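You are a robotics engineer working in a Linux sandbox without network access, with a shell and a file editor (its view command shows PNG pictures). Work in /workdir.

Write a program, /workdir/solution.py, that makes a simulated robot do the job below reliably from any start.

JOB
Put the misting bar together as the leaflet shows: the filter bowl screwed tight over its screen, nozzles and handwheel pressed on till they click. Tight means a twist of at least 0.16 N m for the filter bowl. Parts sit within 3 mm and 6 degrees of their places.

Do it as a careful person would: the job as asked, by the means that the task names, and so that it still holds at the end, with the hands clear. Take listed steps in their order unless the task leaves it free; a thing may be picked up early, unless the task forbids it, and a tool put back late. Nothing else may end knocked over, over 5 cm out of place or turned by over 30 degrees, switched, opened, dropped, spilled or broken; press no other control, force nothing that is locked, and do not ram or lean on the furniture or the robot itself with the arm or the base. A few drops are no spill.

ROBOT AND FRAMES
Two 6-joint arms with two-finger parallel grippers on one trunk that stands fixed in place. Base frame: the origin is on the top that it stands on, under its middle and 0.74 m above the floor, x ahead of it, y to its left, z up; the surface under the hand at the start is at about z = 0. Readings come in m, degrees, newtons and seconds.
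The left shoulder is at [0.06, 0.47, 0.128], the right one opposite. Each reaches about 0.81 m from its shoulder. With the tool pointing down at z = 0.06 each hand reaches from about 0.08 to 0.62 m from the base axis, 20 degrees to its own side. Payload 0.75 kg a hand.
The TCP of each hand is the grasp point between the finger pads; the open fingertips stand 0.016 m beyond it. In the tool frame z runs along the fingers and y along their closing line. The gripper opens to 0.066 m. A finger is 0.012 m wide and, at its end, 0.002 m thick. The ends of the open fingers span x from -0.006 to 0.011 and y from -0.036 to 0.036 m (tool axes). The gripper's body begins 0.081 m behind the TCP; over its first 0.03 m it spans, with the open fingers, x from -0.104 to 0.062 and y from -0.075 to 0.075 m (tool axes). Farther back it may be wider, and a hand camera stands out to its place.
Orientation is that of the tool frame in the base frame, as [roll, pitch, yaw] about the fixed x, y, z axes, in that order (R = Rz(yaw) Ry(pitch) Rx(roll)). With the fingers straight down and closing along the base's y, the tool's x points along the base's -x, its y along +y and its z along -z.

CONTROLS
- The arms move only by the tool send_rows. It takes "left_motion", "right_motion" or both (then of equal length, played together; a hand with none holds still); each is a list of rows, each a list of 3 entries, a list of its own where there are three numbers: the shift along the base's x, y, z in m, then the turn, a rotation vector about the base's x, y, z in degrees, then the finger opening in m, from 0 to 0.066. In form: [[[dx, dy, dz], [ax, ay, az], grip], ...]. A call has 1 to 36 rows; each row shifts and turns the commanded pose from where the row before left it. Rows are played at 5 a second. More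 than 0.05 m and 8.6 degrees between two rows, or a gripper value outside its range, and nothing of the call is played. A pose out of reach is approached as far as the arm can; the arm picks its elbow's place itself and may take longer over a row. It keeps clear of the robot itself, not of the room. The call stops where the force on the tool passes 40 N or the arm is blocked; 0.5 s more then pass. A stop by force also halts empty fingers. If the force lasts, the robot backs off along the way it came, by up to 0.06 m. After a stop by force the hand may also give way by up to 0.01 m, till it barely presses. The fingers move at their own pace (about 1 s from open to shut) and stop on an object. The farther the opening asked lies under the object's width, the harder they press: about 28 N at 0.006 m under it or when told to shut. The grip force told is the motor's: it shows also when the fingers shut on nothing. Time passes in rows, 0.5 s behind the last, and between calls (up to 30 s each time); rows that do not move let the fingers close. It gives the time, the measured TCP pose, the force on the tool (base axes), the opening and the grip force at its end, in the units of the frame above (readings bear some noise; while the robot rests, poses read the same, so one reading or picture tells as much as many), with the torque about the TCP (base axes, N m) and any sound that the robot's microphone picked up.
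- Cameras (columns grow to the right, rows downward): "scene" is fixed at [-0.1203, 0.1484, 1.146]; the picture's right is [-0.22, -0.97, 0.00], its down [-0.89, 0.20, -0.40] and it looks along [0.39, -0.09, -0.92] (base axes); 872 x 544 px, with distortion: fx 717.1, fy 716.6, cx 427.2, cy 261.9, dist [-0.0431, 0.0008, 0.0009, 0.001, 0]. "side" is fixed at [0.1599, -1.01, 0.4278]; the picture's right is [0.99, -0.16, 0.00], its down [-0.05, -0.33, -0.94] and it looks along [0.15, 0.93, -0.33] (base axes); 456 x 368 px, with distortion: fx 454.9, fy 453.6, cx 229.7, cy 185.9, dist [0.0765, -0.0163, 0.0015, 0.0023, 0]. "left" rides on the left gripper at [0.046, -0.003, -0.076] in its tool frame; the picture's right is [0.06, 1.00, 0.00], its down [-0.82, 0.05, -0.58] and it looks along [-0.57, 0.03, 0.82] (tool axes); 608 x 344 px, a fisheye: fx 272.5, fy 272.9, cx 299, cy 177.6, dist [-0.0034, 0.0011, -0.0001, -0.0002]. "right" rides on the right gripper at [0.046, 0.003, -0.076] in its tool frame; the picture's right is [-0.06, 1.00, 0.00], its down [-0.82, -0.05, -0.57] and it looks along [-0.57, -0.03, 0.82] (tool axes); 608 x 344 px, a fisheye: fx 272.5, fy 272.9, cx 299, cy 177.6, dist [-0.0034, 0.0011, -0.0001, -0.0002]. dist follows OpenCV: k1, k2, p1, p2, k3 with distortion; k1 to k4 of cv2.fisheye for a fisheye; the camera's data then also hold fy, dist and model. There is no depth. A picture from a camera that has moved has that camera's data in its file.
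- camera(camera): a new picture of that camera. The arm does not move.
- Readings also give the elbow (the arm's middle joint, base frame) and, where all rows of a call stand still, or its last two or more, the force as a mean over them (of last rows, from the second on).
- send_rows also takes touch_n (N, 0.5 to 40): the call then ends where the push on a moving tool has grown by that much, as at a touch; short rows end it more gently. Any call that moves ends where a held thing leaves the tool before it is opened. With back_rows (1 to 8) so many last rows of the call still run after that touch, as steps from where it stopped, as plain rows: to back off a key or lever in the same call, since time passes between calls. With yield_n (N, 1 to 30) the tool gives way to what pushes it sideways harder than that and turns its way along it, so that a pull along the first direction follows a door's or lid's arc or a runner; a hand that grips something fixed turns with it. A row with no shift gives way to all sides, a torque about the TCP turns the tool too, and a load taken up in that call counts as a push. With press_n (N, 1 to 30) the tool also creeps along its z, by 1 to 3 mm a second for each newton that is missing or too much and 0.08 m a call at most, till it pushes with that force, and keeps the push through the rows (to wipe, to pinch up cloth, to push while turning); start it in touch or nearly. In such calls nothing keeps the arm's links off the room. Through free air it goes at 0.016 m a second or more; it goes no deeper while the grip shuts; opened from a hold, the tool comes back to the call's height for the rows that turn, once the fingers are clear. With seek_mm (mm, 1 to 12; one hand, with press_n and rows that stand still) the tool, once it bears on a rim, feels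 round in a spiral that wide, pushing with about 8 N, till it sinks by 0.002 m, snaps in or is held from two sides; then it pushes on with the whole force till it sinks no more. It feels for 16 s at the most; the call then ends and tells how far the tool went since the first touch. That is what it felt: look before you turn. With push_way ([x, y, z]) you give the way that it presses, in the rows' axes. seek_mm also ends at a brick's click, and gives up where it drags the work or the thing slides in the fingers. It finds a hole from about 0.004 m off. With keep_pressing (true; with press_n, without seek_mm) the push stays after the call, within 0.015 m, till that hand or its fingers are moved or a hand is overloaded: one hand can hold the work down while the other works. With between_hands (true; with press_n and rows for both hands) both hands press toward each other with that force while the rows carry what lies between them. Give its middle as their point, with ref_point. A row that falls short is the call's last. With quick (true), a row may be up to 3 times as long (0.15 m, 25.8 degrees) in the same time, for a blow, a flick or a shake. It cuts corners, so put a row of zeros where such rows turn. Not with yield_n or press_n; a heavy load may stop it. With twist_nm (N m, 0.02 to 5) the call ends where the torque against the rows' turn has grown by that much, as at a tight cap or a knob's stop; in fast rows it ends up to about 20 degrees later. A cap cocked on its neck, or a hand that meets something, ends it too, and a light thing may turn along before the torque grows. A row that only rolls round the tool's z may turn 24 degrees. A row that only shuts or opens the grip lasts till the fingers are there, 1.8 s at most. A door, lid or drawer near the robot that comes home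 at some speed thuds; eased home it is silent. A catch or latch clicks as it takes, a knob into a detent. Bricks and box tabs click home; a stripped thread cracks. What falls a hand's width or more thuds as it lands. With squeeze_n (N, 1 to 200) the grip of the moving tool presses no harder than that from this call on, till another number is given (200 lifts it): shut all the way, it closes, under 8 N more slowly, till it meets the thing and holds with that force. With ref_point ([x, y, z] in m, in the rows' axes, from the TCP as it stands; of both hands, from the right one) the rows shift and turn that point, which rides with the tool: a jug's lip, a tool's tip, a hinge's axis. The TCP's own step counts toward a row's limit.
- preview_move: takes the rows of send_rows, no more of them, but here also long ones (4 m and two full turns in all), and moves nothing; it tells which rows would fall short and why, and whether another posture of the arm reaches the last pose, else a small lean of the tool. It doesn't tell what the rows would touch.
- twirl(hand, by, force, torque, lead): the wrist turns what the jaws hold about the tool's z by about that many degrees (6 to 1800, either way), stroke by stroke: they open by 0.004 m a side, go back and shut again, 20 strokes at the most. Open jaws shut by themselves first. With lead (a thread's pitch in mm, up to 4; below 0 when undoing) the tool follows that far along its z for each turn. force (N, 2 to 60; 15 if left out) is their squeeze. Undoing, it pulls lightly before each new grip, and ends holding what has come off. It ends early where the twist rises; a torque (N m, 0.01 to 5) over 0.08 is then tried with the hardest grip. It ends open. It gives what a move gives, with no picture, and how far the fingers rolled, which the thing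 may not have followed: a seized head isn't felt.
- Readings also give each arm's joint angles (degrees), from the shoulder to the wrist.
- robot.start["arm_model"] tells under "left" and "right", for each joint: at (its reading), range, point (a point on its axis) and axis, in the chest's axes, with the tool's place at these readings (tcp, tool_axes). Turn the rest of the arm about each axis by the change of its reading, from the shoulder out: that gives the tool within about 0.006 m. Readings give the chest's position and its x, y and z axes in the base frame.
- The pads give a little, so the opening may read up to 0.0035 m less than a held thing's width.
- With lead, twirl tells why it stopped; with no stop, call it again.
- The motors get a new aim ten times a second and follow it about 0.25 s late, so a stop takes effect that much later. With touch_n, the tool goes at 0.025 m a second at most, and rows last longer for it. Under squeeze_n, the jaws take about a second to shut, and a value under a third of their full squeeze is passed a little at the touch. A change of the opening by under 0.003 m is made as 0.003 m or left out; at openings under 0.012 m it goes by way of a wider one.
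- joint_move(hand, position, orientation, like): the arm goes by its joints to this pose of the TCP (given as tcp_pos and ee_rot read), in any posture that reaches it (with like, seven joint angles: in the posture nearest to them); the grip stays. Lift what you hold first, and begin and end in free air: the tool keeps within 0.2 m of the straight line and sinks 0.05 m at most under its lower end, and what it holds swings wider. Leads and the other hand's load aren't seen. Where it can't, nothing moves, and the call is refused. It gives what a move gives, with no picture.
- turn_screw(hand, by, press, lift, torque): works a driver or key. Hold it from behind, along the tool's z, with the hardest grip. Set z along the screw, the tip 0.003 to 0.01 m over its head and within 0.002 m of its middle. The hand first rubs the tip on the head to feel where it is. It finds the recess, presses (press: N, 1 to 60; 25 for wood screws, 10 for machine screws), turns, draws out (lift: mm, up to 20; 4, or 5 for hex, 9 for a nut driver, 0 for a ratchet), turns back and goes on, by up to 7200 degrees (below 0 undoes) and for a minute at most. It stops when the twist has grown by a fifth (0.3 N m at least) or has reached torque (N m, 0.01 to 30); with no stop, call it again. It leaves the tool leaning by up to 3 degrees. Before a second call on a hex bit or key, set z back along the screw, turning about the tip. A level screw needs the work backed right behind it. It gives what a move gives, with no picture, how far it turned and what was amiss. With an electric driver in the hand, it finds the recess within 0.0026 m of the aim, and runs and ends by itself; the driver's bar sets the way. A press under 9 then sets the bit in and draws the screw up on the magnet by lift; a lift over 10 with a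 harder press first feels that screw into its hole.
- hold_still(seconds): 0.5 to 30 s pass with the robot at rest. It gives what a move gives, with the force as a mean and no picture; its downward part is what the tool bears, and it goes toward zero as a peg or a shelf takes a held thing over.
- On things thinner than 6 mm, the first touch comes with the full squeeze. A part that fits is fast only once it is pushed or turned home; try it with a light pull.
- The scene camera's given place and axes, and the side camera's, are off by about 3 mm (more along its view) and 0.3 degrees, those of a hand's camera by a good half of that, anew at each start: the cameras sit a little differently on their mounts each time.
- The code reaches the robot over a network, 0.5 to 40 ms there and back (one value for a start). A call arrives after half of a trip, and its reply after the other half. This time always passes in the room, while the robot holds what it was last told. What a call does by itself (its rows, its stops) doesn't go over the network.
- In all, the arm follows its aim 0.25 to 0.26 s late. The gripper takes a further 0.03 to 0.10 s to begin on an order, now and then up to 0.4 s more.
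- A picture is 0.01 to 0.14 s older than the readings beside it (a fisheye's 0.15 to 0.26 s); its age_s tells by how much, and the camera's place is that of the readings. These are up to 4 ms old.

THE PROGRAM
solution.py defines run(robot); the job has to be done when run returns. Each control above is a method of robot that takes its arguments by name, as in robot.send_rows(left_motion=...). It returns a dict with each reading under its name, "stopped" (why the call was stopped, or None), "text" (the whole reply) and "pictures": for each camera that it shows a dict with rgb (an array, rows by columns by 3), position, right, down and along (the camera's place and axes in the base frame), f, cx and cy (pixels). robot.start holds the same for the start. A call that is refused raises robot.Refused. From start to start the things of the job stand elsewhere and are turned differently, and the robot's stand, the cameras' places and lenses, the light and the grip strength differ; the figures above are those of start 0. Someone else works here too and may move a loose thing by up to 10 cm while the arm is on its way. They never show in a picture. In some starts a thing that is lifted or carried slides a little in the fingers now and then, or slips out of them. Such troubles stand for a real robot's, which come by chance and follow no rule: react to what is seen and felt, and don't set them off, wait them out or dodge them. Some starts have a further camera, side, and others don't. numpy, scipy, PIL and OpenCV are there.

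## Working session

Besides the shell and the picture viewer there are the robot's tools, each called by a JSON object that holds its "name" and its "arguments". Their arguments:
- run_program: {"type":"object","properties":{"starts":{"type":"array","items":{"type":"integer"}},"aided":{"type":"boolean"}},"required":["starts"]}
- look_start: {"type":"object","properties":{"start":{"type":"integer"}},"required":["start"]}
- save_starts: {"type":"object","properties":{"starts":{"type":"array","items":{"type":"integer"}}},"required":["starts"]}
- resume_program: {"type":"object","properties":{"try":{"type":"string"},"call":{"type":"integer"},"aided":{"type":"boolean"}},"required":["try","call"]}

Start 0 reads:
time_s: 0.0
left_tcp_pos: [0.3955, 0.4688, 0.2549]
left_ee_rot: [179.8, -1.2, 179.8]
left_ft_force: [-0.6, 0.2, -0.3]
left_ft_torque: [0.0, 0.03, -0.03]
left_opening: 0.0661
left_grasp_force: 0.0
left_joint angles: [0.2, -3.6, 0.0, 89.2, -0.2, 95.7, 0.0]
left_elbow: [0.101, 0.4699, 0.431]
right_tcp_pos: [0.3121, -0.3786, 0.2611]
right_ee_rot: [-179.5, -0.9, -180.0]
right_ft_force: [-0.1, 0.7, -0.4]
right_ft_torque: [-0.02, 0.02, -0.03]
right_opening: 0.0661
right_grasp_force: 0.0
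right_joint angles: [20.0, -16.2, 0.0, 100.8, -0.1, 96.4, 20.0]
right_elbow: [0.0349, -0.4789, 0.4331]
chest position: [0.0, 0.0002, 0.128]
chest axes: [[1.0, -0.0004, 0.0], [0.0004, 1.0, 0.0], [0.0, 0.0, 1.0]]
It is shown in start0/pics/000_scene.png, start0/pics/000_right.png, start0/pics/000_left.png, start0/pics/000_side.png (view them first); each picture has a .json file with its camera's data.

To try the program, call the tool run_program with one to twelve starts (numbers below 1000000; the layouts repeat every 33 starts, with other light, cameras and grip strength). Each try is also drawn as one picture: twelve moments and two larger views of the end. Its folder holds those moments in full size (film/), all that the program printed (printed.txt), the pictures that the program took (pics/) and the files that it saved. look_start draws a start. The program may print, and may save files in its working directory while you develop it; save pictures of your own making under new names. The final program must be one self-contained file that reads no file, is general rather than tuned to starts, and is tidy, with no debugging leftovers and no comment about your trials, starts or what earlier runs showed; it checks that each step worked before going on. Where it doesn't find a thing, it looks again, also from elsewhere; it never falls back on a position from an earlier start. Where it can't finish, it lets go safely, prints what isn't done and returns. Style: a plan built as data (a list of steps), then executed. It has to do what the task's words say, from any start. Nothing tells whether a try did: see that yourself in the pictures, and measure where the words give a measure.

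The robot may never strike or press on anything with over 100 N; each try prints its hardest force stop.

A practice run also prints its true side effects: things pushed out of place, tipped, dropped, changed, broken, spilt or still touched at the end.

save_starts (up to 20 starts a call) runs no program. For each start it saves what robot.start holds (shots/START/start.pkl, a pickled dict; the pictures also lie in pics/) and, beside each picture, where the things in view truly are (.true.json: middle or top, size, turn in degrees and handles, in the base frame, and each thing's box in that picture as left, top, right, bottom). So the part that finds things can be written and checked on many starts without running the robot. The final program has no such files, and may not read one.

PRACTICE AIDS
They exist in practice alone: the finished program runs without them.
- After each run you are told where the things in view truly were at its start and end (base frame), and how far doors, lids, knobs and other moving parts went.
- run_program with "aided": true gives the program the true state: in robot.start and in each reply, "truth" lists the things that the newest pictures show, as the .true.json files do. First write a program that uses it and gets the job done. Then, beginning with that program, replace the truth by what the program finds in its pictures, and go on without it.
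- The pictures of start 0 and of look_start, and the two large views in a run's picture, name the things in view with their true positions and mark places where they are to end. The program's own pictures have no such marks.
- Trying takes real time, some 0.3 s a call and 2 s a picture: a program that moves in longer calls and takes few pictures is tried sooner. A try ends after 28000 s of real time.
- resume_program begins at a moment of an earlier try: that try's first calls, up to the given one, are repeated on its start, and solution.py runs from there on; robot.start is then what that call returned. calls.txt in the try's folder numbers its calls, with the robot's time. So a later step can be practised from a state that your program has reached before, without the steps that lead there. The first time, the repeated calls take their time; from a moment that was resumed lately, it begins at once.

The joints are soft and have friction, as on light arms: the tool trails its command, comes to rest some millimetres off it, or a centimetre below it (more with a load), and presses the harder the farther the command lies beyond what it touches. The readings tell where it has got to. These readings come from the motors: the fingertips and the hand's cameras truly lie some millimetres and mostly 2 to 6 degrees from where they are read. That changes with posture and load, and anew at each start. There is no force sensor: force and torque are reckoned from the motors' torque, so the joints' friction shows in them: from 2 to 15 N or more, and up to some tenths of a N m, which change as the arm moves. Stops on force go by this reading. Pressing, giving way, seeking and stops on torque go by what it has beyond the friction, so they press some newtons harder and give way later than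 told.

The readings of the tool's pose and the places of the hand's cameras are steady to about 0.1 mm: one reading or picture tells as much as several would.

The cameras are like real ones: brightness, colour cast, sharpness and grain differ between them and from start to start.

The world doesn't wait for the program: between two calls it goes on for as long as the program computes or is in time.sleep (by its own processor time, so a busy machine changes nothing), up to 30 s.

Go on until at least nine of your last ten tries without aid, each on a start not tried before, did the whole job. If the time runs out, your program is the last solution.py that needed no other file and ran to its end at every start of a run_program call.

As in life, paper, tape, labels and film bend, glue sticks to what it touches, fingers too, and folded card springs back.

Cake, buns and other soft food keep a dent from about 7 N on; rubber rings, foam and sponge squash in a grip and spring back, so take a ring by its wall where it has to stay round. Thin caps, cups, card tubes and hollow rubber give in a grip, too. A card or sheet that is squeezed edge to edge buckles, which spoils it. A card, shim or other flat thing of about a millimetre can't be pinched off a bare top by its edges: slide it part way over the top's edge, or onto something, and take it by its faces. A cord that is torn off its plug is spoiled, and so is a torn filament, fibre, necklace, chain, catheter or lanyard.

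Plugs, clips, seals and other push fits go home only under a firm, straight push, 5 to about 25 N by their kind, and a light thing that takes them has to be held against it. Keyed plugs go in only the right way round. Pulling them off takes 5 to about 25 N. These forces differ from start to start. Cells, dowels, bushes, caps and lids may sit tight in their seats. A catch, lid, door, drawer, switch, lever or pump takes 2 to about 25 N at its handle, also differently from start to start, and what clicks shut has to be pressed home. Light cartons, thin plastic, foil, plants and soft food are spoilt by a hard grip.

```bash
cd /workdir; ls -laR . | head -60; for f in start0/pics/*.json; do echo $f; cat $f; echo; done; nproc; free -g; python3 -c "import cv2, scipy, numpy; print(cv2.__version__, scipy.__version__, numpy.__version__)"
```

```text
.:
total 16
drwxr-xr-x  4 agent agent 4096 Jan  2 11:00 .
drwxr-xr-x 22 root  root  4096 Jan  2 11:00 ..
drwxr-xr-x  2 agent agent 4096 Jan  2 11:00 pics
drwxr-xr-x  3 agent agent 4096 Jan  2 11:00 start0

./pics:
total 8
drwxr-xr-x 2 agent agent 4096 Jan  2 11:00 .
drwxr-xr-x 4 agent agent 4096 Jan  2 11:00 ..

./start0:
total 12
drwxr-xr-x 3 agent agent 4096 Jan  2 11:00 .
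drwxr-xr-x 4 agent agent 4096 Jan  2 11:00 ..
drwxr-xr-x 2 agent agent 4096 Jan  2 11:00 pics

./start0/pics:
total 1516
drwxr-xr-x 2 agent agent   4096 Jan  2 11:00 .
drwxr-xr-x 3 agent agent   4096 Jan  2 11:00 ..
-rw-r--r-- 1 agent agent    274 Jan  1  1970 000_left.json
-rw-r--r-- 1 agent agent 287201 Jan  1  1970 000_left.png
-rw-r--r-- 1 agent agent    279 Jan  1  1970 000_right.json
-rw-r--r-- 1 agent agent 307052 Jan  1  1970 000_right.png
-rw-r--r-- 1 agent agent    273 Jan  1  1970 000_scene.json
-rw-r--r-- 1 agent agent 673434 Jan  1  1970 000_scene.png
-rw-r--r-- 1 agent agent    275 Jan  1  1970 000_side.json
-rw-r--r-- 1 agent agent 252519 Jan  1  1970 000_side.png
start0/pics/000_left.json
{"position": [0.3505, 0.4666, 0.331], "right": [-0.0553, 0.9984, 0.0035], "down": [0.8283, 0.044, 0.5586], "along": [0.5576, 0.0337, -0.8294], "f": 272.5, "cx": 299.0, "cy": 177.6, "fy": 272.9, "dist": [-0.0034, 0.0011, -0.0001, -0.0002], "model": "fisheye", "age_s": 0.209}
start0/pics/000_right.json
{"position": [0.2668, -0.3745, 0.3365], "right": [0.0604, 0.9981, -0.0099], "down": [0.8256, -0.0443, 0.5625], "along": [0.5611, -0.0422, -0.8267], "f": 272.5, "cx": 299.0, "cy": 177.6, "fy": 272.9, "dist": [-0.0034, 0.0011, -0.0001, -0.0002], "model": "fisheye", "age_s": 0.255}
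start0/pics/000_scene.json
{"position": [-0.1203, 0.1484, 1.146], "right": [-0.2235, -0.9747, 0.0], "down": [-0.8933, 0.2048, -0.4], "along": [0.3899, -0.0894, -0.9165], "f": 717.1, "cx": 427.2, "cy": 261.9, "fy": 716.6, "dist": [-0.0431, 0.0008, 0.0009, 0.001, 0], "model": "radial", "age_s": 0.096}
start0/pics/000_side.json
{"position": [0.1599, -1.01, 0.4278], "right": [0.9868, -0.1616, 0.0], "down": [-0.0541, -0.3305, -0.9423], "along": [0.1523, 0.9299, -0.3349], "f": 454.9, "cx": 229.7, "cy": 185.9, "fy": 453.6, "dist": [0.0765, -0.0163, 0.0015, 0.0023, 0], "model": "radial", "age_s": 0.108}
2
               total        used        free      shared  buff/cache   available
Mem:               3           0           3           0           0           3
Swap:              0           0           0
4.12.0 1.16.1 2.3.5
```

View /workdir/start0/pics/000_scene.png

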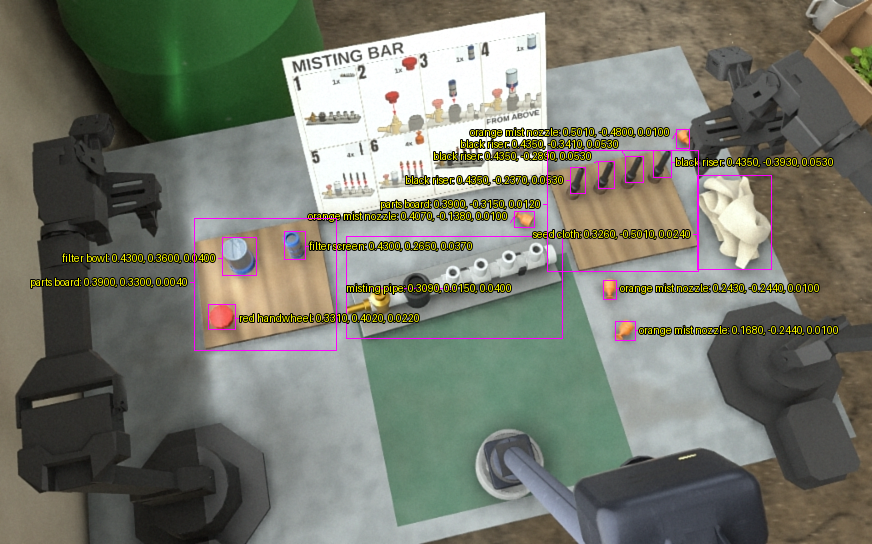

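View /workdir/start0/pics/000_right.png

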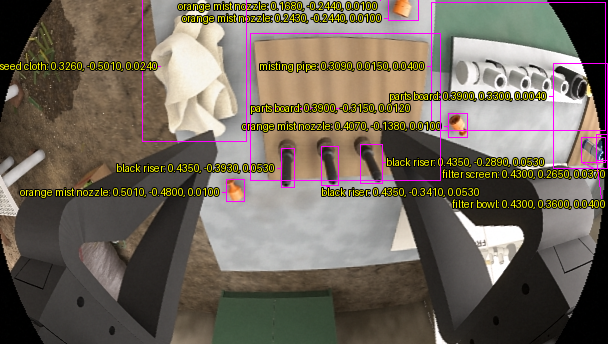

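View /workdir/start0/pics/000_left.png

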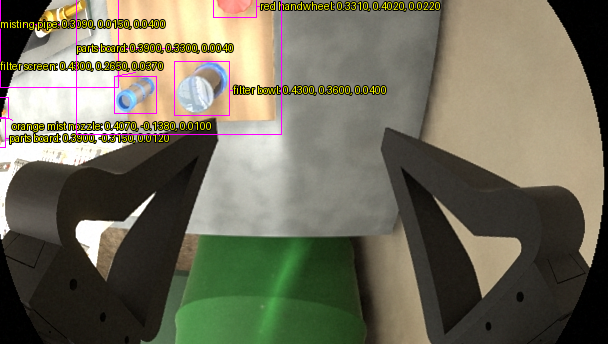

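View /workdir/start0/pics/000_side.png

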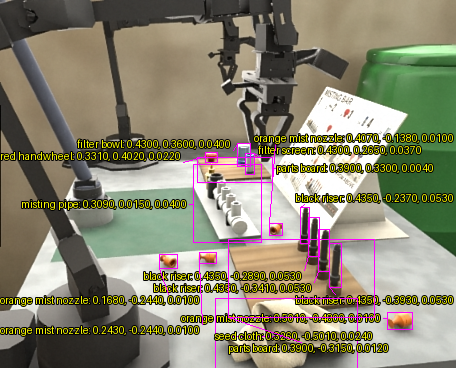

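{"name": "save_starts", "arguments": {"starts": [0,1,2,3,4,5,6,7,8,9,10,11,12,13,14,15,16,17,18,19]}}

```text
shots/0: start.pkl, pics/000_scene.true.json, pics/000_right.true.json, pics/000_left.true.json, pics/000_side.true.json
shots/1: start.pkl, pics/000_scene.true.json, pics/000_right.true.json, pics/000_left.true.json, pics/000_side.true.json
shots/2: start.pkl, pics/000_scene.true.json, pics/000_right.true.json, pics/000_left.true.json, pics/000_side.true.json
shots/3: start.pkl, pics/000_scene.true.json, pics/000_right.true.json, pics/000_left.true.json, pics/000_side.true.json
shots/4: start.pkl, pics/000_scene.true.json, pics/000_right.true.json, pics/000_left.true.json, pics/000_side.true.json
shots/5: start.pkl, pics/000_scene.true.json, pics/000_right.true.json, pics/000_left.true.json, pics/000_side.true.json
shots/6: start.pkl, pics/000_scene.true.json, pics/000_right.true.json, pics/000_left.true.json, pics/000_side.true.json
shots/7: start.pkl, pics/000_scene.true.json, pics/000_right.true.json, pics/000_left.true.json, pics/000_side.true.json
shots/8: start.pkl, pics/000_scene.true.json, pics/000_right.true.json, pics/000_left.true.json, pics/000_side.true.json
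shots/9: start.pkl, pics/000_scene.true.json, pics/000_right.true.json, pics/000_left.true.json, pics/000_side.true.json
shots/10: start.pkl, pics/000_scene.true.json, pics/000_right.true.json, pics/000_left.true.json, pics/000_side.true.json
shots/11: start.pkl, pics/000_scene.true.json, pics/000_right.true.json, pics/000_left.true.json, pics/000_side.true.json
shots/12: start.pkl, pics/000_scene.true.json, pics/000_right.true.json, pics/000_left.true.json, pics/000_side.true.json
shots/13: start.pkl, pics/000_scene.true.json, pics/000_right.true.json, pics/000_left.true.json, pics/000_side.true.json
shots/14: start.pkl, pics/000_scene.true.json, pics/000_right.true.json, pics/000_left.true.json, pics/000_side.true.json
shots/15: start.pkl, pics/000_scene.true.json, pics/000_right.true.json, pics/000_left.true.json, pics/000_side.true.json
shots/16: start.pkl, pics/000_scene.true.json, pics/000_right.true.json, pics/000_left.true.json, pics/000_side.true.json
shots/17: start.pkl, pics/000_scene.true.json, pics/000_right.true.json, pics/000_left.true.json, pics/000_side.true.json
shots/18: start.pkl, pics/000_scene.true.json, pics/000_right.true.json, pics/000_left.true.json, pics/000_side.true.json
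shots/19: start.pkl, pics/000_scene.true.json, pics/000_right.true.json, pics/000_left.true.json, pics/000_side.true.json
```

{"name": "save_starts", "arguments": {"starts": [20,21,22,23,24,25,26,27,28,29,30,31,32]}}

```text
shots/20: start.pkl, pics/000_scene.true.json, pics/000_right.true.json, pics/000_left.true.json, pics/000_side.true.json
shots/21: start.pkl, pics/000_scene.true.json, pics/000_right.true.json, pics/000_left.true.json, pics/000_side.true.json
shots/22: start.pkl, pics/000_scene.true.json, pics/000_right.true.json, pics/000_left.true.json, pics/000_side.true.json
shots/23: start.pkl, pics/000_scene.true.json, pics/000_right.true.json, pics/000_left.true.json, pics/000_side.true.json
shots/24: start.pkl, pics/000_scene.true.json, pics/000_right.true.json, pics/000_left.true.json, pics/000_side.true.json
shots/25: start.pkl, pics/000_scene.true.json, pics/000_right.true.json, pics/000_left.true.json, pics/000_side.true.json
shots/26: start.pkl, pics/000_scene.true.json, pics/000_right.true.json, pics/000_left.true.json, pics/000_side.true.json
shots/27: start.pkl, pics/000_scene.true.json, pics/000_right.true.json, pics/000_left.true.json, pics/000_side.true.json
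shots/28: start.pkl, pics/000_scene.true.json, pics/000_right.true.json, pics/000_left.true.json, pics/000_side.true.json
shots/29: start.pkl, pics/000_scene.true.json, pics/000_right.true.json, pics/000_left.true.json, pics/000_side.true.json
shots/30: start.pkl, pics/000_scene.true.json, pics/000_right.true.json, pics/000_left.true.json, pics/000_side.true.json
shots/31: start.pkl, pics/000_scene.true.json, pics/000_right.true.json, pics/000_left.true.json, pics/000_side.true.json
shots/32: start.pkl, pics/000_scene.true.json, pics/000_right.true.json, pics/000_left.true.json, pics/000_side.true.json
```

```bash
cd /workdir; ls shots/0 shots/0/pics; cat shots/0/pics/000_scene.true.json; echo; python3 -c "
import pickle
s=pickle.load(open('shots/0/start.pkl','rb'))
for k,v in s.items():
    if k=='pictures':
        for c,p in v.items(): print(c,{a:(b if a!='rgb' else b.shape) for a,b in p.items()})
    else: print(k,v)
"
```

```text
shots/0:
pics
start.pkl

shots/0/pics:
000_left.json
000_left.png
000_left.true.json
000_right.json
000_right.png
000_right.true.json
000_scene.json
000_scene.png
000_scene.true.json
000_side.json
000_side.png
000_side.true.json
{"time_s": 0.0, "things": [{"name": "misting pipe", "centre": [0.309, 0.015, 0.04], "size": [0.365, 0.09, 0.08], "yaw": -86.0, "tilt": 0, "foot_top_z": [0.0, 0.08], "box": [346, 236, 562, 338]}, {"name": "black riser", "centre": [0.435, -0.237, 0.053], "size": [0.017, 0.017, 0.09], "yaw": -90.0, "tilt": 0, "foot_top_z": [0.008, 0.098], "box": [570, 167, 585, 193]}, {"name": "black riser", "centre": [0.435, -0.289, 0.053], "size": [0.017, 0.017, 0.09], "yaw": -90.0, "tilt": 0, "foot_top_z": [0.008, 0.098], "box": [598, 161, 614, 188]}, {"name": "black riser", "centre": [0.435, -0.341, 0.053], "size": [0.017, 0.017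, 0.09], "yaw": -90.0, "tilt": 0, "foot_top_z": [0.008, 0.098], "box": [625, 156, 643, 182]}, {"name": "black riser", "centre": [0.435, -0.393, 0.053], "size": [0.017, 0.017, 0.09], "yaw": -90.0, "tilt": 0, "foot_top_z": [0.008, 0.098], "box": [653, 150, 671, 177]}, {"name": "filter screen", "centre": [0.43, 0.265, 0.037], "size": [0.026, 0.026, 0.058], "yaw": -90.0, "tilt": 0, "foot_top_z": [0.008, 0.066], "box": [284, 231, 305, 259]}, {"name": "orange mist nozzle", "centre": [0.168, -0.244, 0.01], "size": [0.02, 0.02, 0.03], "yaw": 127.0, "tilt": 90, "foot_top_z": [0.0, 0.02], "box": [615, 321, 635, 340]}, {"name": "orange mist nozzle", "centre": [0.501, -0.48, 0.01], "size": [0.02, 0.02, 0.03], "yaw": 104.0, "tilt": 92, "foot_top_z": [-0.005, 0.024], "box": [676, 129, 689, 148]}, {"name": "orange mist nozzle", "centre": [0.407, -0.138, 0.01], "size": [0.02, 0.02, 0.03], "yaw": 46.0, "tilt": 90, "foot_top_z": [0.0, 0.02], "box": [514, 211, 534, 227]}, {"name": "orange mist nozzle", "centre": [0.243, -0.244, 0.01], "size": [0.02, 0.02, 0.03], "yaw": 162.0, "tilt": 90, "foot_top_z": [0.0, 0.02], "box": [603, 280, 616, 299]}, {"name": "filter bowl", "centre": [0.43, 0.36, 0.04], "size": [0.044, 0.044, 0.063], "yaw": 180.0, "tilt": 0, "foot_top_z": [0.008, 0.071], "box": [222, 237, 256, 275]}, {"name": "red handwheel", "centre": [0.331, 0.402, 0.022], "size": [0.04, 0.04, 0.027], "yaw": 57.0, "tilt": 0, "foot_top_z": [0.008, 0.035], "box": [208, 304, 235, 329]}, {"name": "seed cloth", "centre": [0.326, -0.501, 0.024], "corners": [[0.276, -0.546, 0.008], [0.419, -0.518, 0.001], [0.378, -0.454, 0.013], [0.227, -0.481, 0.014]], "top_z": 0.073, "own_corners": [[0.227, -0.481, 0.014], [0.301, -0.509, 0.001], [0.419, -0.518, 0.001], [0.319, -0.46, 0.038]], "lies_open": 0.14, "box":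 [697, 175, 771, 269]}, {"name": "parts board", "centre": [0.39, -0.315, 0.012], "size": [0.22, 0.2, 0.024], "yaw": -90.0, "tilt": 0, "foot_top_z": [0.0, 0.024], "box": [547, 150, 698, 271]}, {"name": "parts board", "centre": [0.39, 0.33, 0.004], "size": [0.22, 0.2, 0.008], "yaw": -90.0, "tilt": 0, "foot_top_z": [0.0, 0.008], "box": [194, 218, 336, 350]}]}
stopped None
text time_s: 0.0
left_tcp_pos: [0.3955, 0.4688, 0.2549]
left_ee_rot: [179.8, -1.2, 179.8]
left_ft_force: [-0.6, 0.2, -0.3]
left_ft_torque: [0.0, 0.03, -0.03]
left_opening: 0.0661
left_grasp_force: 0.0
left_joint angles: [0.2, -3.6, 0.0, 89.2, -0.2, 95.7, 0.0]
left_elbow: [0.101, 0.4699, 0.431]
right_tcp_pos: [0.3121, -0.3786, 0.2611]
right_ee_rot: [-179.5, -0.9, -180.0]
right_ft_force: [-0.1, 0.7, -0.4]
right_ft_torque: [-0.02, 0.02, -0.03]
right_opening: 0.0661
right_grasp_force: 0.0
right_joint angles: [20.0, -16.2, 0.0, 100.8, -0.1, 96.4, 20.0]
right_elbow: [0.0349, -0.4789, 0.4331]
chest position: [0.0, 0.0002, 0.128]
chest axes: [[1.0, -0.0004, 0.0], [0.0004, 1.0, 0.0], [0.0, 0.0, 1.0]]
time_s 0.0
left_tcp_pos [0.3955, 0.4688, 0.2549]
left_ee_rot [179.8, -1.2, 179.8]
left_ft_force [-0.6, 0.2, -0.3]
left_ft_torque [0.0, 0.03, -0.03]
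left_opening 0.0661
left_grasp_force 0.0
left_joint angles [0.2, -3.6, 0.0, 89.2, -0.2, 95.7, 0.0]
left_elbow [0.101, 0.4699, 0.431]
right_tcp_pos [0.3121, -0.3786, 0.2611]
right_ee_rot [-179.5, -0.9, -180.0]
right_ft_force [-0.1, 0.7, -0.4]
right_ft_torque [-0.02, 0.02, -0.03]
right_opening 0.0661
right_grasp_force 0.0
right_joint angles [20.0, -16.2, 0.0, 100.8, -0.1, 96.4, 20.0]
right_elbow [0.0349, -0.4789, 0.4331]
chest position [0.0, 0.0002, 0.128]
chest axes [[1.0, -0.0004, 0.0], [0.0004, 1.0, 0.0], [0.0, 0.0, 1.0]]
scene {'position': array([-0.1203,  0.1484,  1.146 ]), 'right': array([-0.2235, -0.9747,  0.    ]), 'down': array([-0.8933,  0.2048, -0.4   ]), 'along': array([ 0.3899, -0.0894, -0.9165]), 'f': 717.1, 'cx': 427.2, 'cy': 261.9, 'fy': 716.6, 'dist': array([-0.0431,  0.0008,  0.0009,  0.001 ,  0.    ]), 'model': 'radial', 'age_s': 0.096, 'rgb': (544, 872, 3)}
right {'position': array([ 0.2668, -0.3745,  0.3365]), 'right': array([ 0.0604,  0.9981, -0.0099]), 'down': array([ 0.8256, -0.0443,  0.5625]), 'along': array([ 0.5611, -0.0422, -0.8267]), 'f': 272.5, 'cx': 299.0, 'cy': 177.6, 'fy': 272.9, 'dist': array([-0.0034,  0.0011, -0.0001, -0.0002]), 'model': 'fisheye', 'age_s': 0.255, 'rgb': (344, 608, 3)}
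left {'position': array([0.3505, 0.4666, 0.331 ]), 'right': array([-0.0553,  0.9984,  0.0035]), 'down': array([0.8283, 0.044 , 0.5586]), 'along': array([ 0.5576,  0.0337, -0.8294]), 'f': 272.5, 'cx': 299.0, 'cy': 177.6, 'fy': 272.9, 'dist': array([-0.0034,  0.0011, -0.0001, -0.0002]), 'model': 'fisheye', 'age_s': 0.209, 'rgb': (344, 608, 3)}
side {'position': array([ 0.1599, -1.01  ,  0.4278]), 'right': array([ 0.9868, -0.1616,  0.    ]), 'down': array([-0.0541, -0.3305, -0.9423]), 'along': array([ 0.1523,  0.9299, -0.3349]), 'f': 454.9, 'cx': 229.7, 'cy': 185.9, 'fy': 453.6, 'dist': array([ 0.0765, -0.0163,  0.0015,  0.0023,  0.    ]), 'model': 'radial', 'age_s': 0.108, 'rgb': (368, 456, 3)}
arm_model {'left': {'at': [0.22, -3.63, 0.0, 89.19, -0.16, 95.65, -0.03], 'range': [[-175.0, 175.0], [-104.0, 70.0], [0.0, 0.0], [2.0, 178.0], [-175.0, 175.0], [-105.0, 126.0], [-175.0, 175.0]], 'point': [[0.06, 0.47, -0.048], [0.06, 0.47, 0.0], [0.06, 0.47, 0.0], [0.1004, 0.4698, 0.3032], [0.2998, 0.4691, 0.3187], [0.3995, 0.4687, 0.3265], [0.3973, 0.469, 0.2217]], 'axis': [[0.0, 0.0, -1.0], [0.0038, 1.0, 0.0], [0.0, 0.0, 0.0], [0.0038, 1.0, 0.0], [-0.997, 0.0038, -0.0775], [0.0036, 1.0, 0.0029], [0.021, -0.0029, 0.9998]], 'slides': [False, False, False, False, False, False, False], 'tcp': [0.3954, 0.4693, 0.1268], 'tool_axes': [[-0.9998, 0.0032, 0.0203], [0.0033, 1.0, 0.0029], [-0.0202, 0.0029, -0.9998]]}, 'right': {'at': [20.05, -16.21, 0.0, 100.83, -0.12, 96.44, 19.96], 'range': [[-175.0, 175.0], [-104.0, 70.0], [0.0, 0.0], [2.0, 178.0], [-175.0, 175.0], [-105.0, 126.0], [-175.0, 175.0]], 'point': [[0.06, -0.47, -0.048], [0.06, -0.47, 0.0], [0.06, -0.47, 0.0], [0.0351, -0.4791, 0.3047], [0.2221, -0.4108, 0.3235], [0.3156, -0.3767, 0.3329], [0.3139, -0.3776, 0.2281]], 'axis': [[0.0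, 0.0, 1.0], [-0.3428, 0.9394, 0.0], [0.0, 0.0, 0.0], [-0.3428, 0.9394, 0.0], [0.9353, 0.3413, 0.0937], [-0.3426, 0.9395, -0.0021], [-0.0167, -0.0083, -0.9998]], 'slides': [False, False, False, False, False, False, False], 'tcp': [0.3124, -0.3784, 0.1331], 'tool_axes': [[-0.9999, -0.0004, 0.0159], [-0.0006, 1.0, -0.0083], [-0.0159, -0.0083, -0.9998]]}}
```

```bash
cd /workdir; mkdir -p dev; python3 -c "
import cv2, numpy as np
im=cv2.imread('shots/0/pics/000_scene.png')
cv2.imwrite('dev/a.png',cv2.resize(im[0:240,270:570],None,fx=4.5,fy=4.5,interpolation=cv2.INTER_CUBIC))
cv2.imwrite('dev/b.png',cv2.resize(im[130:360,180:720],None,fx=3,fy=3,interpolation=cv2.INTER_CUBIC))
ims=[cv2.resize(cv2.imread(f'shots/{i}/pics/000_scene.png'),(654,408)) for i in range(1,10)]
cv2.imwrite('dev/c.png',np.vstack([np.hstack(ims[i*3:i*3+3]) for i in range(3)]))
"; python3 -c "
import json,pickle
for i in range(33):
    s=pickle.load(open(f'/workdir/shots/{i}/start.pkl','rb'))
    t=json.load(open(f'/workdir/shots/{i}/pics/000_scene.true.json'))['things']
    print(i,list(s['pictures']),s['pictures']['scene']['position'], s['pictures']['scene']['f'], s['pictures']['scene']['rgb'].shape, s['left_tcp_pos'], s['right_tcp_pos'])
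    for x in t:
        print('    ',x['name'],x['centre'],x.get('size'),x.get('yaw'),x.get('tilt'),x.get('foot_top_z'))
" > dev/truths.txt; head -100 dev/truths.txt
```

```text
0 ['scene', 'right', 'left', 'side'] [-0.1203  0.1484  1.146 ] 717.1 (544, 872, 3) [0.3955, 0.4688, 0.2549] [0.3121, -0.3786, 0.2611]
     misting pipe [0.309, 0.015, 0.04] [0.365, 0.09, 0.08] -86.0 0 [0.0, 0.08]
     black riser [0.435, -0.237, 0.053] [0.017, 0.017, 0.09] -90.0 0 [0.008, 0.098]
     black riser [0.435, -0.289, 0.053] [0.017, 0.017, 0.09] -90.0 0 [0.008, 0.098]
     black riser [0.435, -0.341, 0.053] [0.017, 0.017, 0.09] -90.0 0 [0.008, 0.098]
     black riser [0.435, -0.393, 0.053] [0.017, 0.017, 0.09] -90.0 0 [0.008, 0.098]
     filter screen [0.43, 0.265, 0.037] [0.026, 0.026, 0.058] -90.0 0 [0.008, 0.066]
     orange mist nozzle [0.168, -0.244, 0.01] [0.02, 0.02, 0.03] 127.0 90 [0.0, 0.02]
     orange mist nozzle [0.501, -0.48, 0.01] [0.02, 0.02, 0.03] 104.0 92 [-0.005, 0.024]
     orange mist nozzle [0.407, -0.138, 0.01] [0.02, 0.02, 0.03] 46.0 90 [0.0, 0.02]
     orange mist nozzle [0.243, -0.244, 0.01] [0.02, 0.02, 0.03] 162.0 90 [0.0, 0.02]
     filter bowl [0.43, 0.36, 0.04] [0.044, 0.044, 0.063] 180.0 0 [0.008, 0.071]
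     red handwheel [0.331, 0.402, 0.022] [0.04, 0.04, 0.027] 57.0 0 [0.008, 0.035]
     seed cloth [0.326, -0.501, 0.024] None None None None
     parts board [0.39, -0.315, 0.012] [0.22, 0.2, 0.024] -90.0 0 [0.0, 0.024]
     parts board [0.39, 0.33, 0.004] [0.22, 0.2, 0.008] -90.0 0 [0.0, 0.008]
1 ['scene', 'right', 'left', 'side'] [0.2665 0.1439 1.1229] 491.6 (544, 872, 3) [0.3946, 0.4717, 0.2024] [0.2891, -0.3031, 0.3298]
     misting pipe [0.279, -0.005, 0.04] [0.365, 0.09, 0.08] -92.0 0 [0.0, 0.08]
     black riser [0.385, -0.237, 0.053] [0.017, 0.017, 0.09] -90.0 0 [0.008, 0.098]
     black riser [0.385, -0.289, 0.053] [0.017, 0.017, 0.09] -90.0 0 [0.008, 0.098]
     black riser [0.385, -0.341, 0.053] [0.017, 0.017, 0.09] -90.0 0 [0.008, 0.098]
     black riser [0.385, -0.393, 0.053] [0.017, 0.017, 0.09] -90.0 0 [0.008, 0.098]
     filter screen [0.36, 0.265, 0.037] [0.026, 0.026, 0.058] -84.0 0 [0.008, 0.066]
     orange mist nozzle [0.453, -0.25, 0.013] [0.02, 0.02, 0.03] -18.0 115 [-0.003, 0.029]
     orange mist nozzle [0.243, -0.268, 0.018] [0.02, 0.02, 0.03] -122.0 90 [0.008, 0.028]
     orange mist nozzle [0.404, -0.146, 0.01] [0.02, 0.02, 0.03] 111.0 90 [0.0, 0.02]
     orange mist nozzle [0.213, -0.417, 0.01] [0.02, 0.02, 0.03] -156.0 92 [-0.005, 0.024]
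     filter bowl [0.35, 0.36, 0.04] [0.044, 0.044, 0.063] -174.0 0 [0.008, 0.071]
     red handwheel [0.238, 0.279, 0.022] [0.04, 0.04, 0.027] -161.0 0 [0.008, 0.035]
     parts board [0.314, 0.326, 0.004] [0.22, 0.2, 0.008] -84.0 0 [0.0, 0.008]
     parts board [0.34, -0.315, 0.012] [0.22, 0.2, 0.024] -90.0 0 [0.0, 0.024]
     seed cloth [0.277, -0.5, 0.024] None None None None
2 ['scene', 'right', 'left', 'side'] [-0.0089  0.0534  1.0929] 647.3 (544, 872, 3) [0.3959, 0.4687, 0.2679] [0.2639, -0.3801, 0.274]
     misting pipe [0.246, 0.004, 0.04] [0.365, 0.09, 0.08] -91.0 0 [0.0, 0.08]
     black riser [0.404, -0.249, 0.053] [0.017, 0.017, 0.09] -92.0 0 [0.008, 0.098]
     black riser [0.402, -0.301, 0.053] [0.017, 0.017, 0.09] -92.0 0 [0.008, 0.098]
     black riser [0.4, -0.353, 0.053] [0.017, 0.017, 0.09] -92.0 0 [0.008, 0.098]
     black riser [0.397, -0.405, 0.053] [0.017, 0.017, 0.09] -92.0 0 [0.008, 0.098]
     filter screen [0.371, 0.275, 0.037] [0.026, 0.026, 0.058] -88.0 0 [0.008, 0.066]
     orange mist nozzle [0.309, -0.408, 0.018] [0.02, 0.02, 0.03] -70.0 90 [0.008, 0.028]
     orange mist nozzle [0.195, -0.251, 0.01] [0.02, 0.02, 0.03] 56.0 90 [0.0, 0.02]
     orange mist nozzle [0.352, -0.074, 0.01] [0.02, 0.02, 0.03] 146.0 90 [0.0, 0.02]
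     orange mist nozzle [0.455, -0.335, 0.018] [0.02, 0.02, 0.03] -76.0 90 [0.008, 0.028]
     filter bowl [0.369, 0.37, 0.04] [0.044, 0.044, 0.063] -178.0 0 [0.008, 0.071]
     red handwheel [0.285, 0.251, 0.022] [0.04, 0.04, 0.027] 165.0 0 [0.008, 0.035]
     seed cloth [0.277, -0.5, 0.024] None None None None
     parts board [0.356, -0.325, 0.012] [0.22, 0.2, 0.024] -92.0 0 [0.0, 0.024]
     parts board [0.33, 0.339, 0.004] [0.22, 0.2, 0.008] -88.0 0 [0.0, 0.008]
3 ['scene', 'right', 'left', 'side'] [ 0.4722 -0.0562  1.1558] 593.2 (544, 872, 3) [0.3943, 0.4682, 0.2021] [0.3241, -0.3691, 0.3282]
     misting pipe [0.247, 0.008, 0.04] [0.365, 0.09, 0.08] -105.0 0 [0.0, 0.08]
     black riser [0.385, -0.237, 0.053] [0.017, 0.017, 0.09] -90.0 0 [0.008, 0.098]
     black riser [0.385, -0.289, 0.053] [0.017, 0.017, 0.09] -90.0 0 [0.008, 0.098]
     black riser [0.385, -0.341, 0.053] [0.017, 0.017, 0.09] -90.0 0 [0.008, 0.098]
     black riser [0.385, -0.393, 0.053] [0.017, 0.017, 0.09] -90.0 0 [0.008, 0.098]
     filter screen [0.362, 0.269, 0.037] [0.026, 0.026, 0.058] -94.0 0 [0.008, 0.066]
     orange mist nozzle [0.565, -0.265, 0.01] [0.02, 0.02, 0.03] 158.0 90 [0.0, 0.02]
     orange mist nozzle [0.477, -0.451, 0.01] [0.02, 0.02, 0.03] -166.0 90 [0.0, 0.02]
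     orange mist nozzle [0.308, -0.432, 0.012] [0.02, 0.02, 0.03] -152.0 79 [-0.003, 0.027]
     orange mist nozzle [0.163, -0.303, 0.01] [0.02, 0.02, 0.03] 98.0 90 [0.0, 0.02]
     filter bowl [0.368, 0.364, 0.04] [0.044, 0.044, 0.063] 176.0 0 [0.008, 0.071]
     red handwheel [0.19, 0.234, 0.014] [0.04, 0.04, 0.027] 91.0 0 [0.0, 0.027]
     parts board [0.326, 0.336, 0.004] [0.22, 0.2, 0.008] -94.0 0 [0.0, 0.008]
     parts board [0.34, -0.315, 0.012] [0.22, 0.2, 0.024] -90.0 0 [0.0, 0.024]
     seed cloth [0.276, -0.501, 0.024] None None None None
4 ['scene', 'right', 'left', 'side'] [-0.0473 -0.0864  1.1198] 546.7 (544, 872, 3) [0.3943, 0.4714, 0.2019] [0.3296, -0.4128, 0.3227]
     misting pipe [0.24, 0.009, 0.04] [0.365, 0.09, 0.08] -82.0 0 [0.0, 0.08]
     black riser [0.41, -0.242, 0.053] [0.017, 0.017, 0.09] -91.0 0 [0.008, 0.098]
     black riser [0.408, -0.294, 0.053] [0.017, 0.017, 0.09] -91.0 0 [0.008, 0.098]
     black riser [0.407, -0.346, 0.053] [0.017, 0.017, 0.09] -91.0 0 [0.008, 0.098]
     black riser [0.406, -0.398, 0.053] [0.017, 0.017, 0.09] -91.0 0 [0.008, 0.098]
     filter screen [0.343, 0.266, 0.037] [0.026, 0.026, 0.058] -97.0 0 [0.008, 0.066]
     orange mist nozzle [0.13, -0.345, 0.01] [0.02, 0.02, 0.03] -112.0 90 [0.0, 0.02]
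     orange mist nozzle [0.462, -0.318, 0.018] [0.02, 0.02, 0.03] -1.0 90 [0.008, 0.028]
     orange mist nozzle [0.342, -0.075, 0.01] [0.02, 0.02, 0.03] 131.0 90 [0.0, 0.02]
     orange mist nozzle [0.37, -0.174, 0.01] [0.02, 0.02, 0.03] 34.0 90 [0.0, 0.02]
     filter bowl [0.354, 0.361, 0.04] [0.044, 0.044, 0.063] 173.0 0 [0.008, 0.071]
     red handwheel [0.389, 0.43, 0.022] [0.04, 0.04, 0.027] 159.0 0 [0.008, 0.035]
     parts board [0.311, 0.336, 0.004] [0.22, 0.2, 0.008] -97.0 0 [0.0, 0.008]
     seed cloth [0.276, -0.501, 0.024] None None None None
     parts board [0.363, -0.319, 0.012] [0.22, 0.2, 0.024] -91.0 0 [0.0, 0.024]
5 ['scene', 'right', 'left', 'side'] [-0.0124 -0.0094  1.0977] 717.1 (544, 872, 3) [0.2869, 0.0147, 0.2241] [0.3294, -0.3508, 0.2813]
     misting pipe [0.264, 0.008, 0.04] [0.365, 0.09, 0.08] -89.0 0 [0.0, 0.08]
     black riser [0.385, -0.237, 0.053] [0.017, 0.017, 0.09] -90.0 0 [0.008, 0.098]
     black riser [0.385, -0.289, 0.053] [0.017, 0.017, 0.09] -90.0 0 [0.008, 0.098]
     black riser [0.385, -0.341, 0.053] [0.017, 0.017, 0.09] -90.0 0 [0.008, 0.098]
     black riser [0.385, -0.393, 0.053] [0.017, 0.017, 0.09] -90.0 0 [0.008, 0.098]
     filter screen [0.351, 0.269, 0.037] [0.026, 0.026, 0.058] -90.0 0 [0.008, 0.066]
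     orange mist nozzle [0.375, -0.12, 0.01] [0.02, 0.02, 0.03] 169.0 90 [0.0, 0.02]
     orange mist nozzle [0.342, -0.421, 0.018] [0.02, 0.02, 0.03] -172.0 90 [0.008, 0.028]
     orange mist nozzle [0.484, -0.239, 0.01] [0.02, 0.02, 0.03] 47.0 90 [0.0, 0.02]
     orange mist nozzle [0.172, -0.229, 0.01] [0.02, 0.02, 0.03] -151.0 90 [0.0, 0.02]
     filter bowl [0.351, 0.364, 0.04] [0.044, 0.044, 0.063] 180.0 0 [0.008, 0.071]
     red handwheel [0.496, 0.295, 0.014] [0.04, 0.04, 0.027] -31.0 0 [0.0, 0.027]
     leaflet [0.53, 0.005, 0.133] [0.42, 0.193, 0.265] -90.0 0 [0.0, 0.265]
     parts board [0.34, -0.315, 0.012] [0.22, 0.2, 0.024] -90.0 0 [0.0, 0.024]
     seed cloth [0.276, -0.501, 0.024] None None None None
     parts board [0.311, 0.334, 0.004] [0.22, 0.2, 0.008] -90.0 0 [0.0, 0.008]
6 ['scene', 'right', 'left', 'side'] [-0.0965 -0.043   1.1702] 700.1 (544, 872, 3) [0.3942, 0.4691, 0.2015] [0.3036, -0.3367, 0.352]
     misting pipe [0.249, -0.001, 0.04] [0.365, 0.09, 0.08] -82.0 0 [0.0, 0.08]
     black riser [0.385, -0.237, 0.053] [0.017, 0.017, 0.09] -90.0 0 [0.008, 0.098]
```

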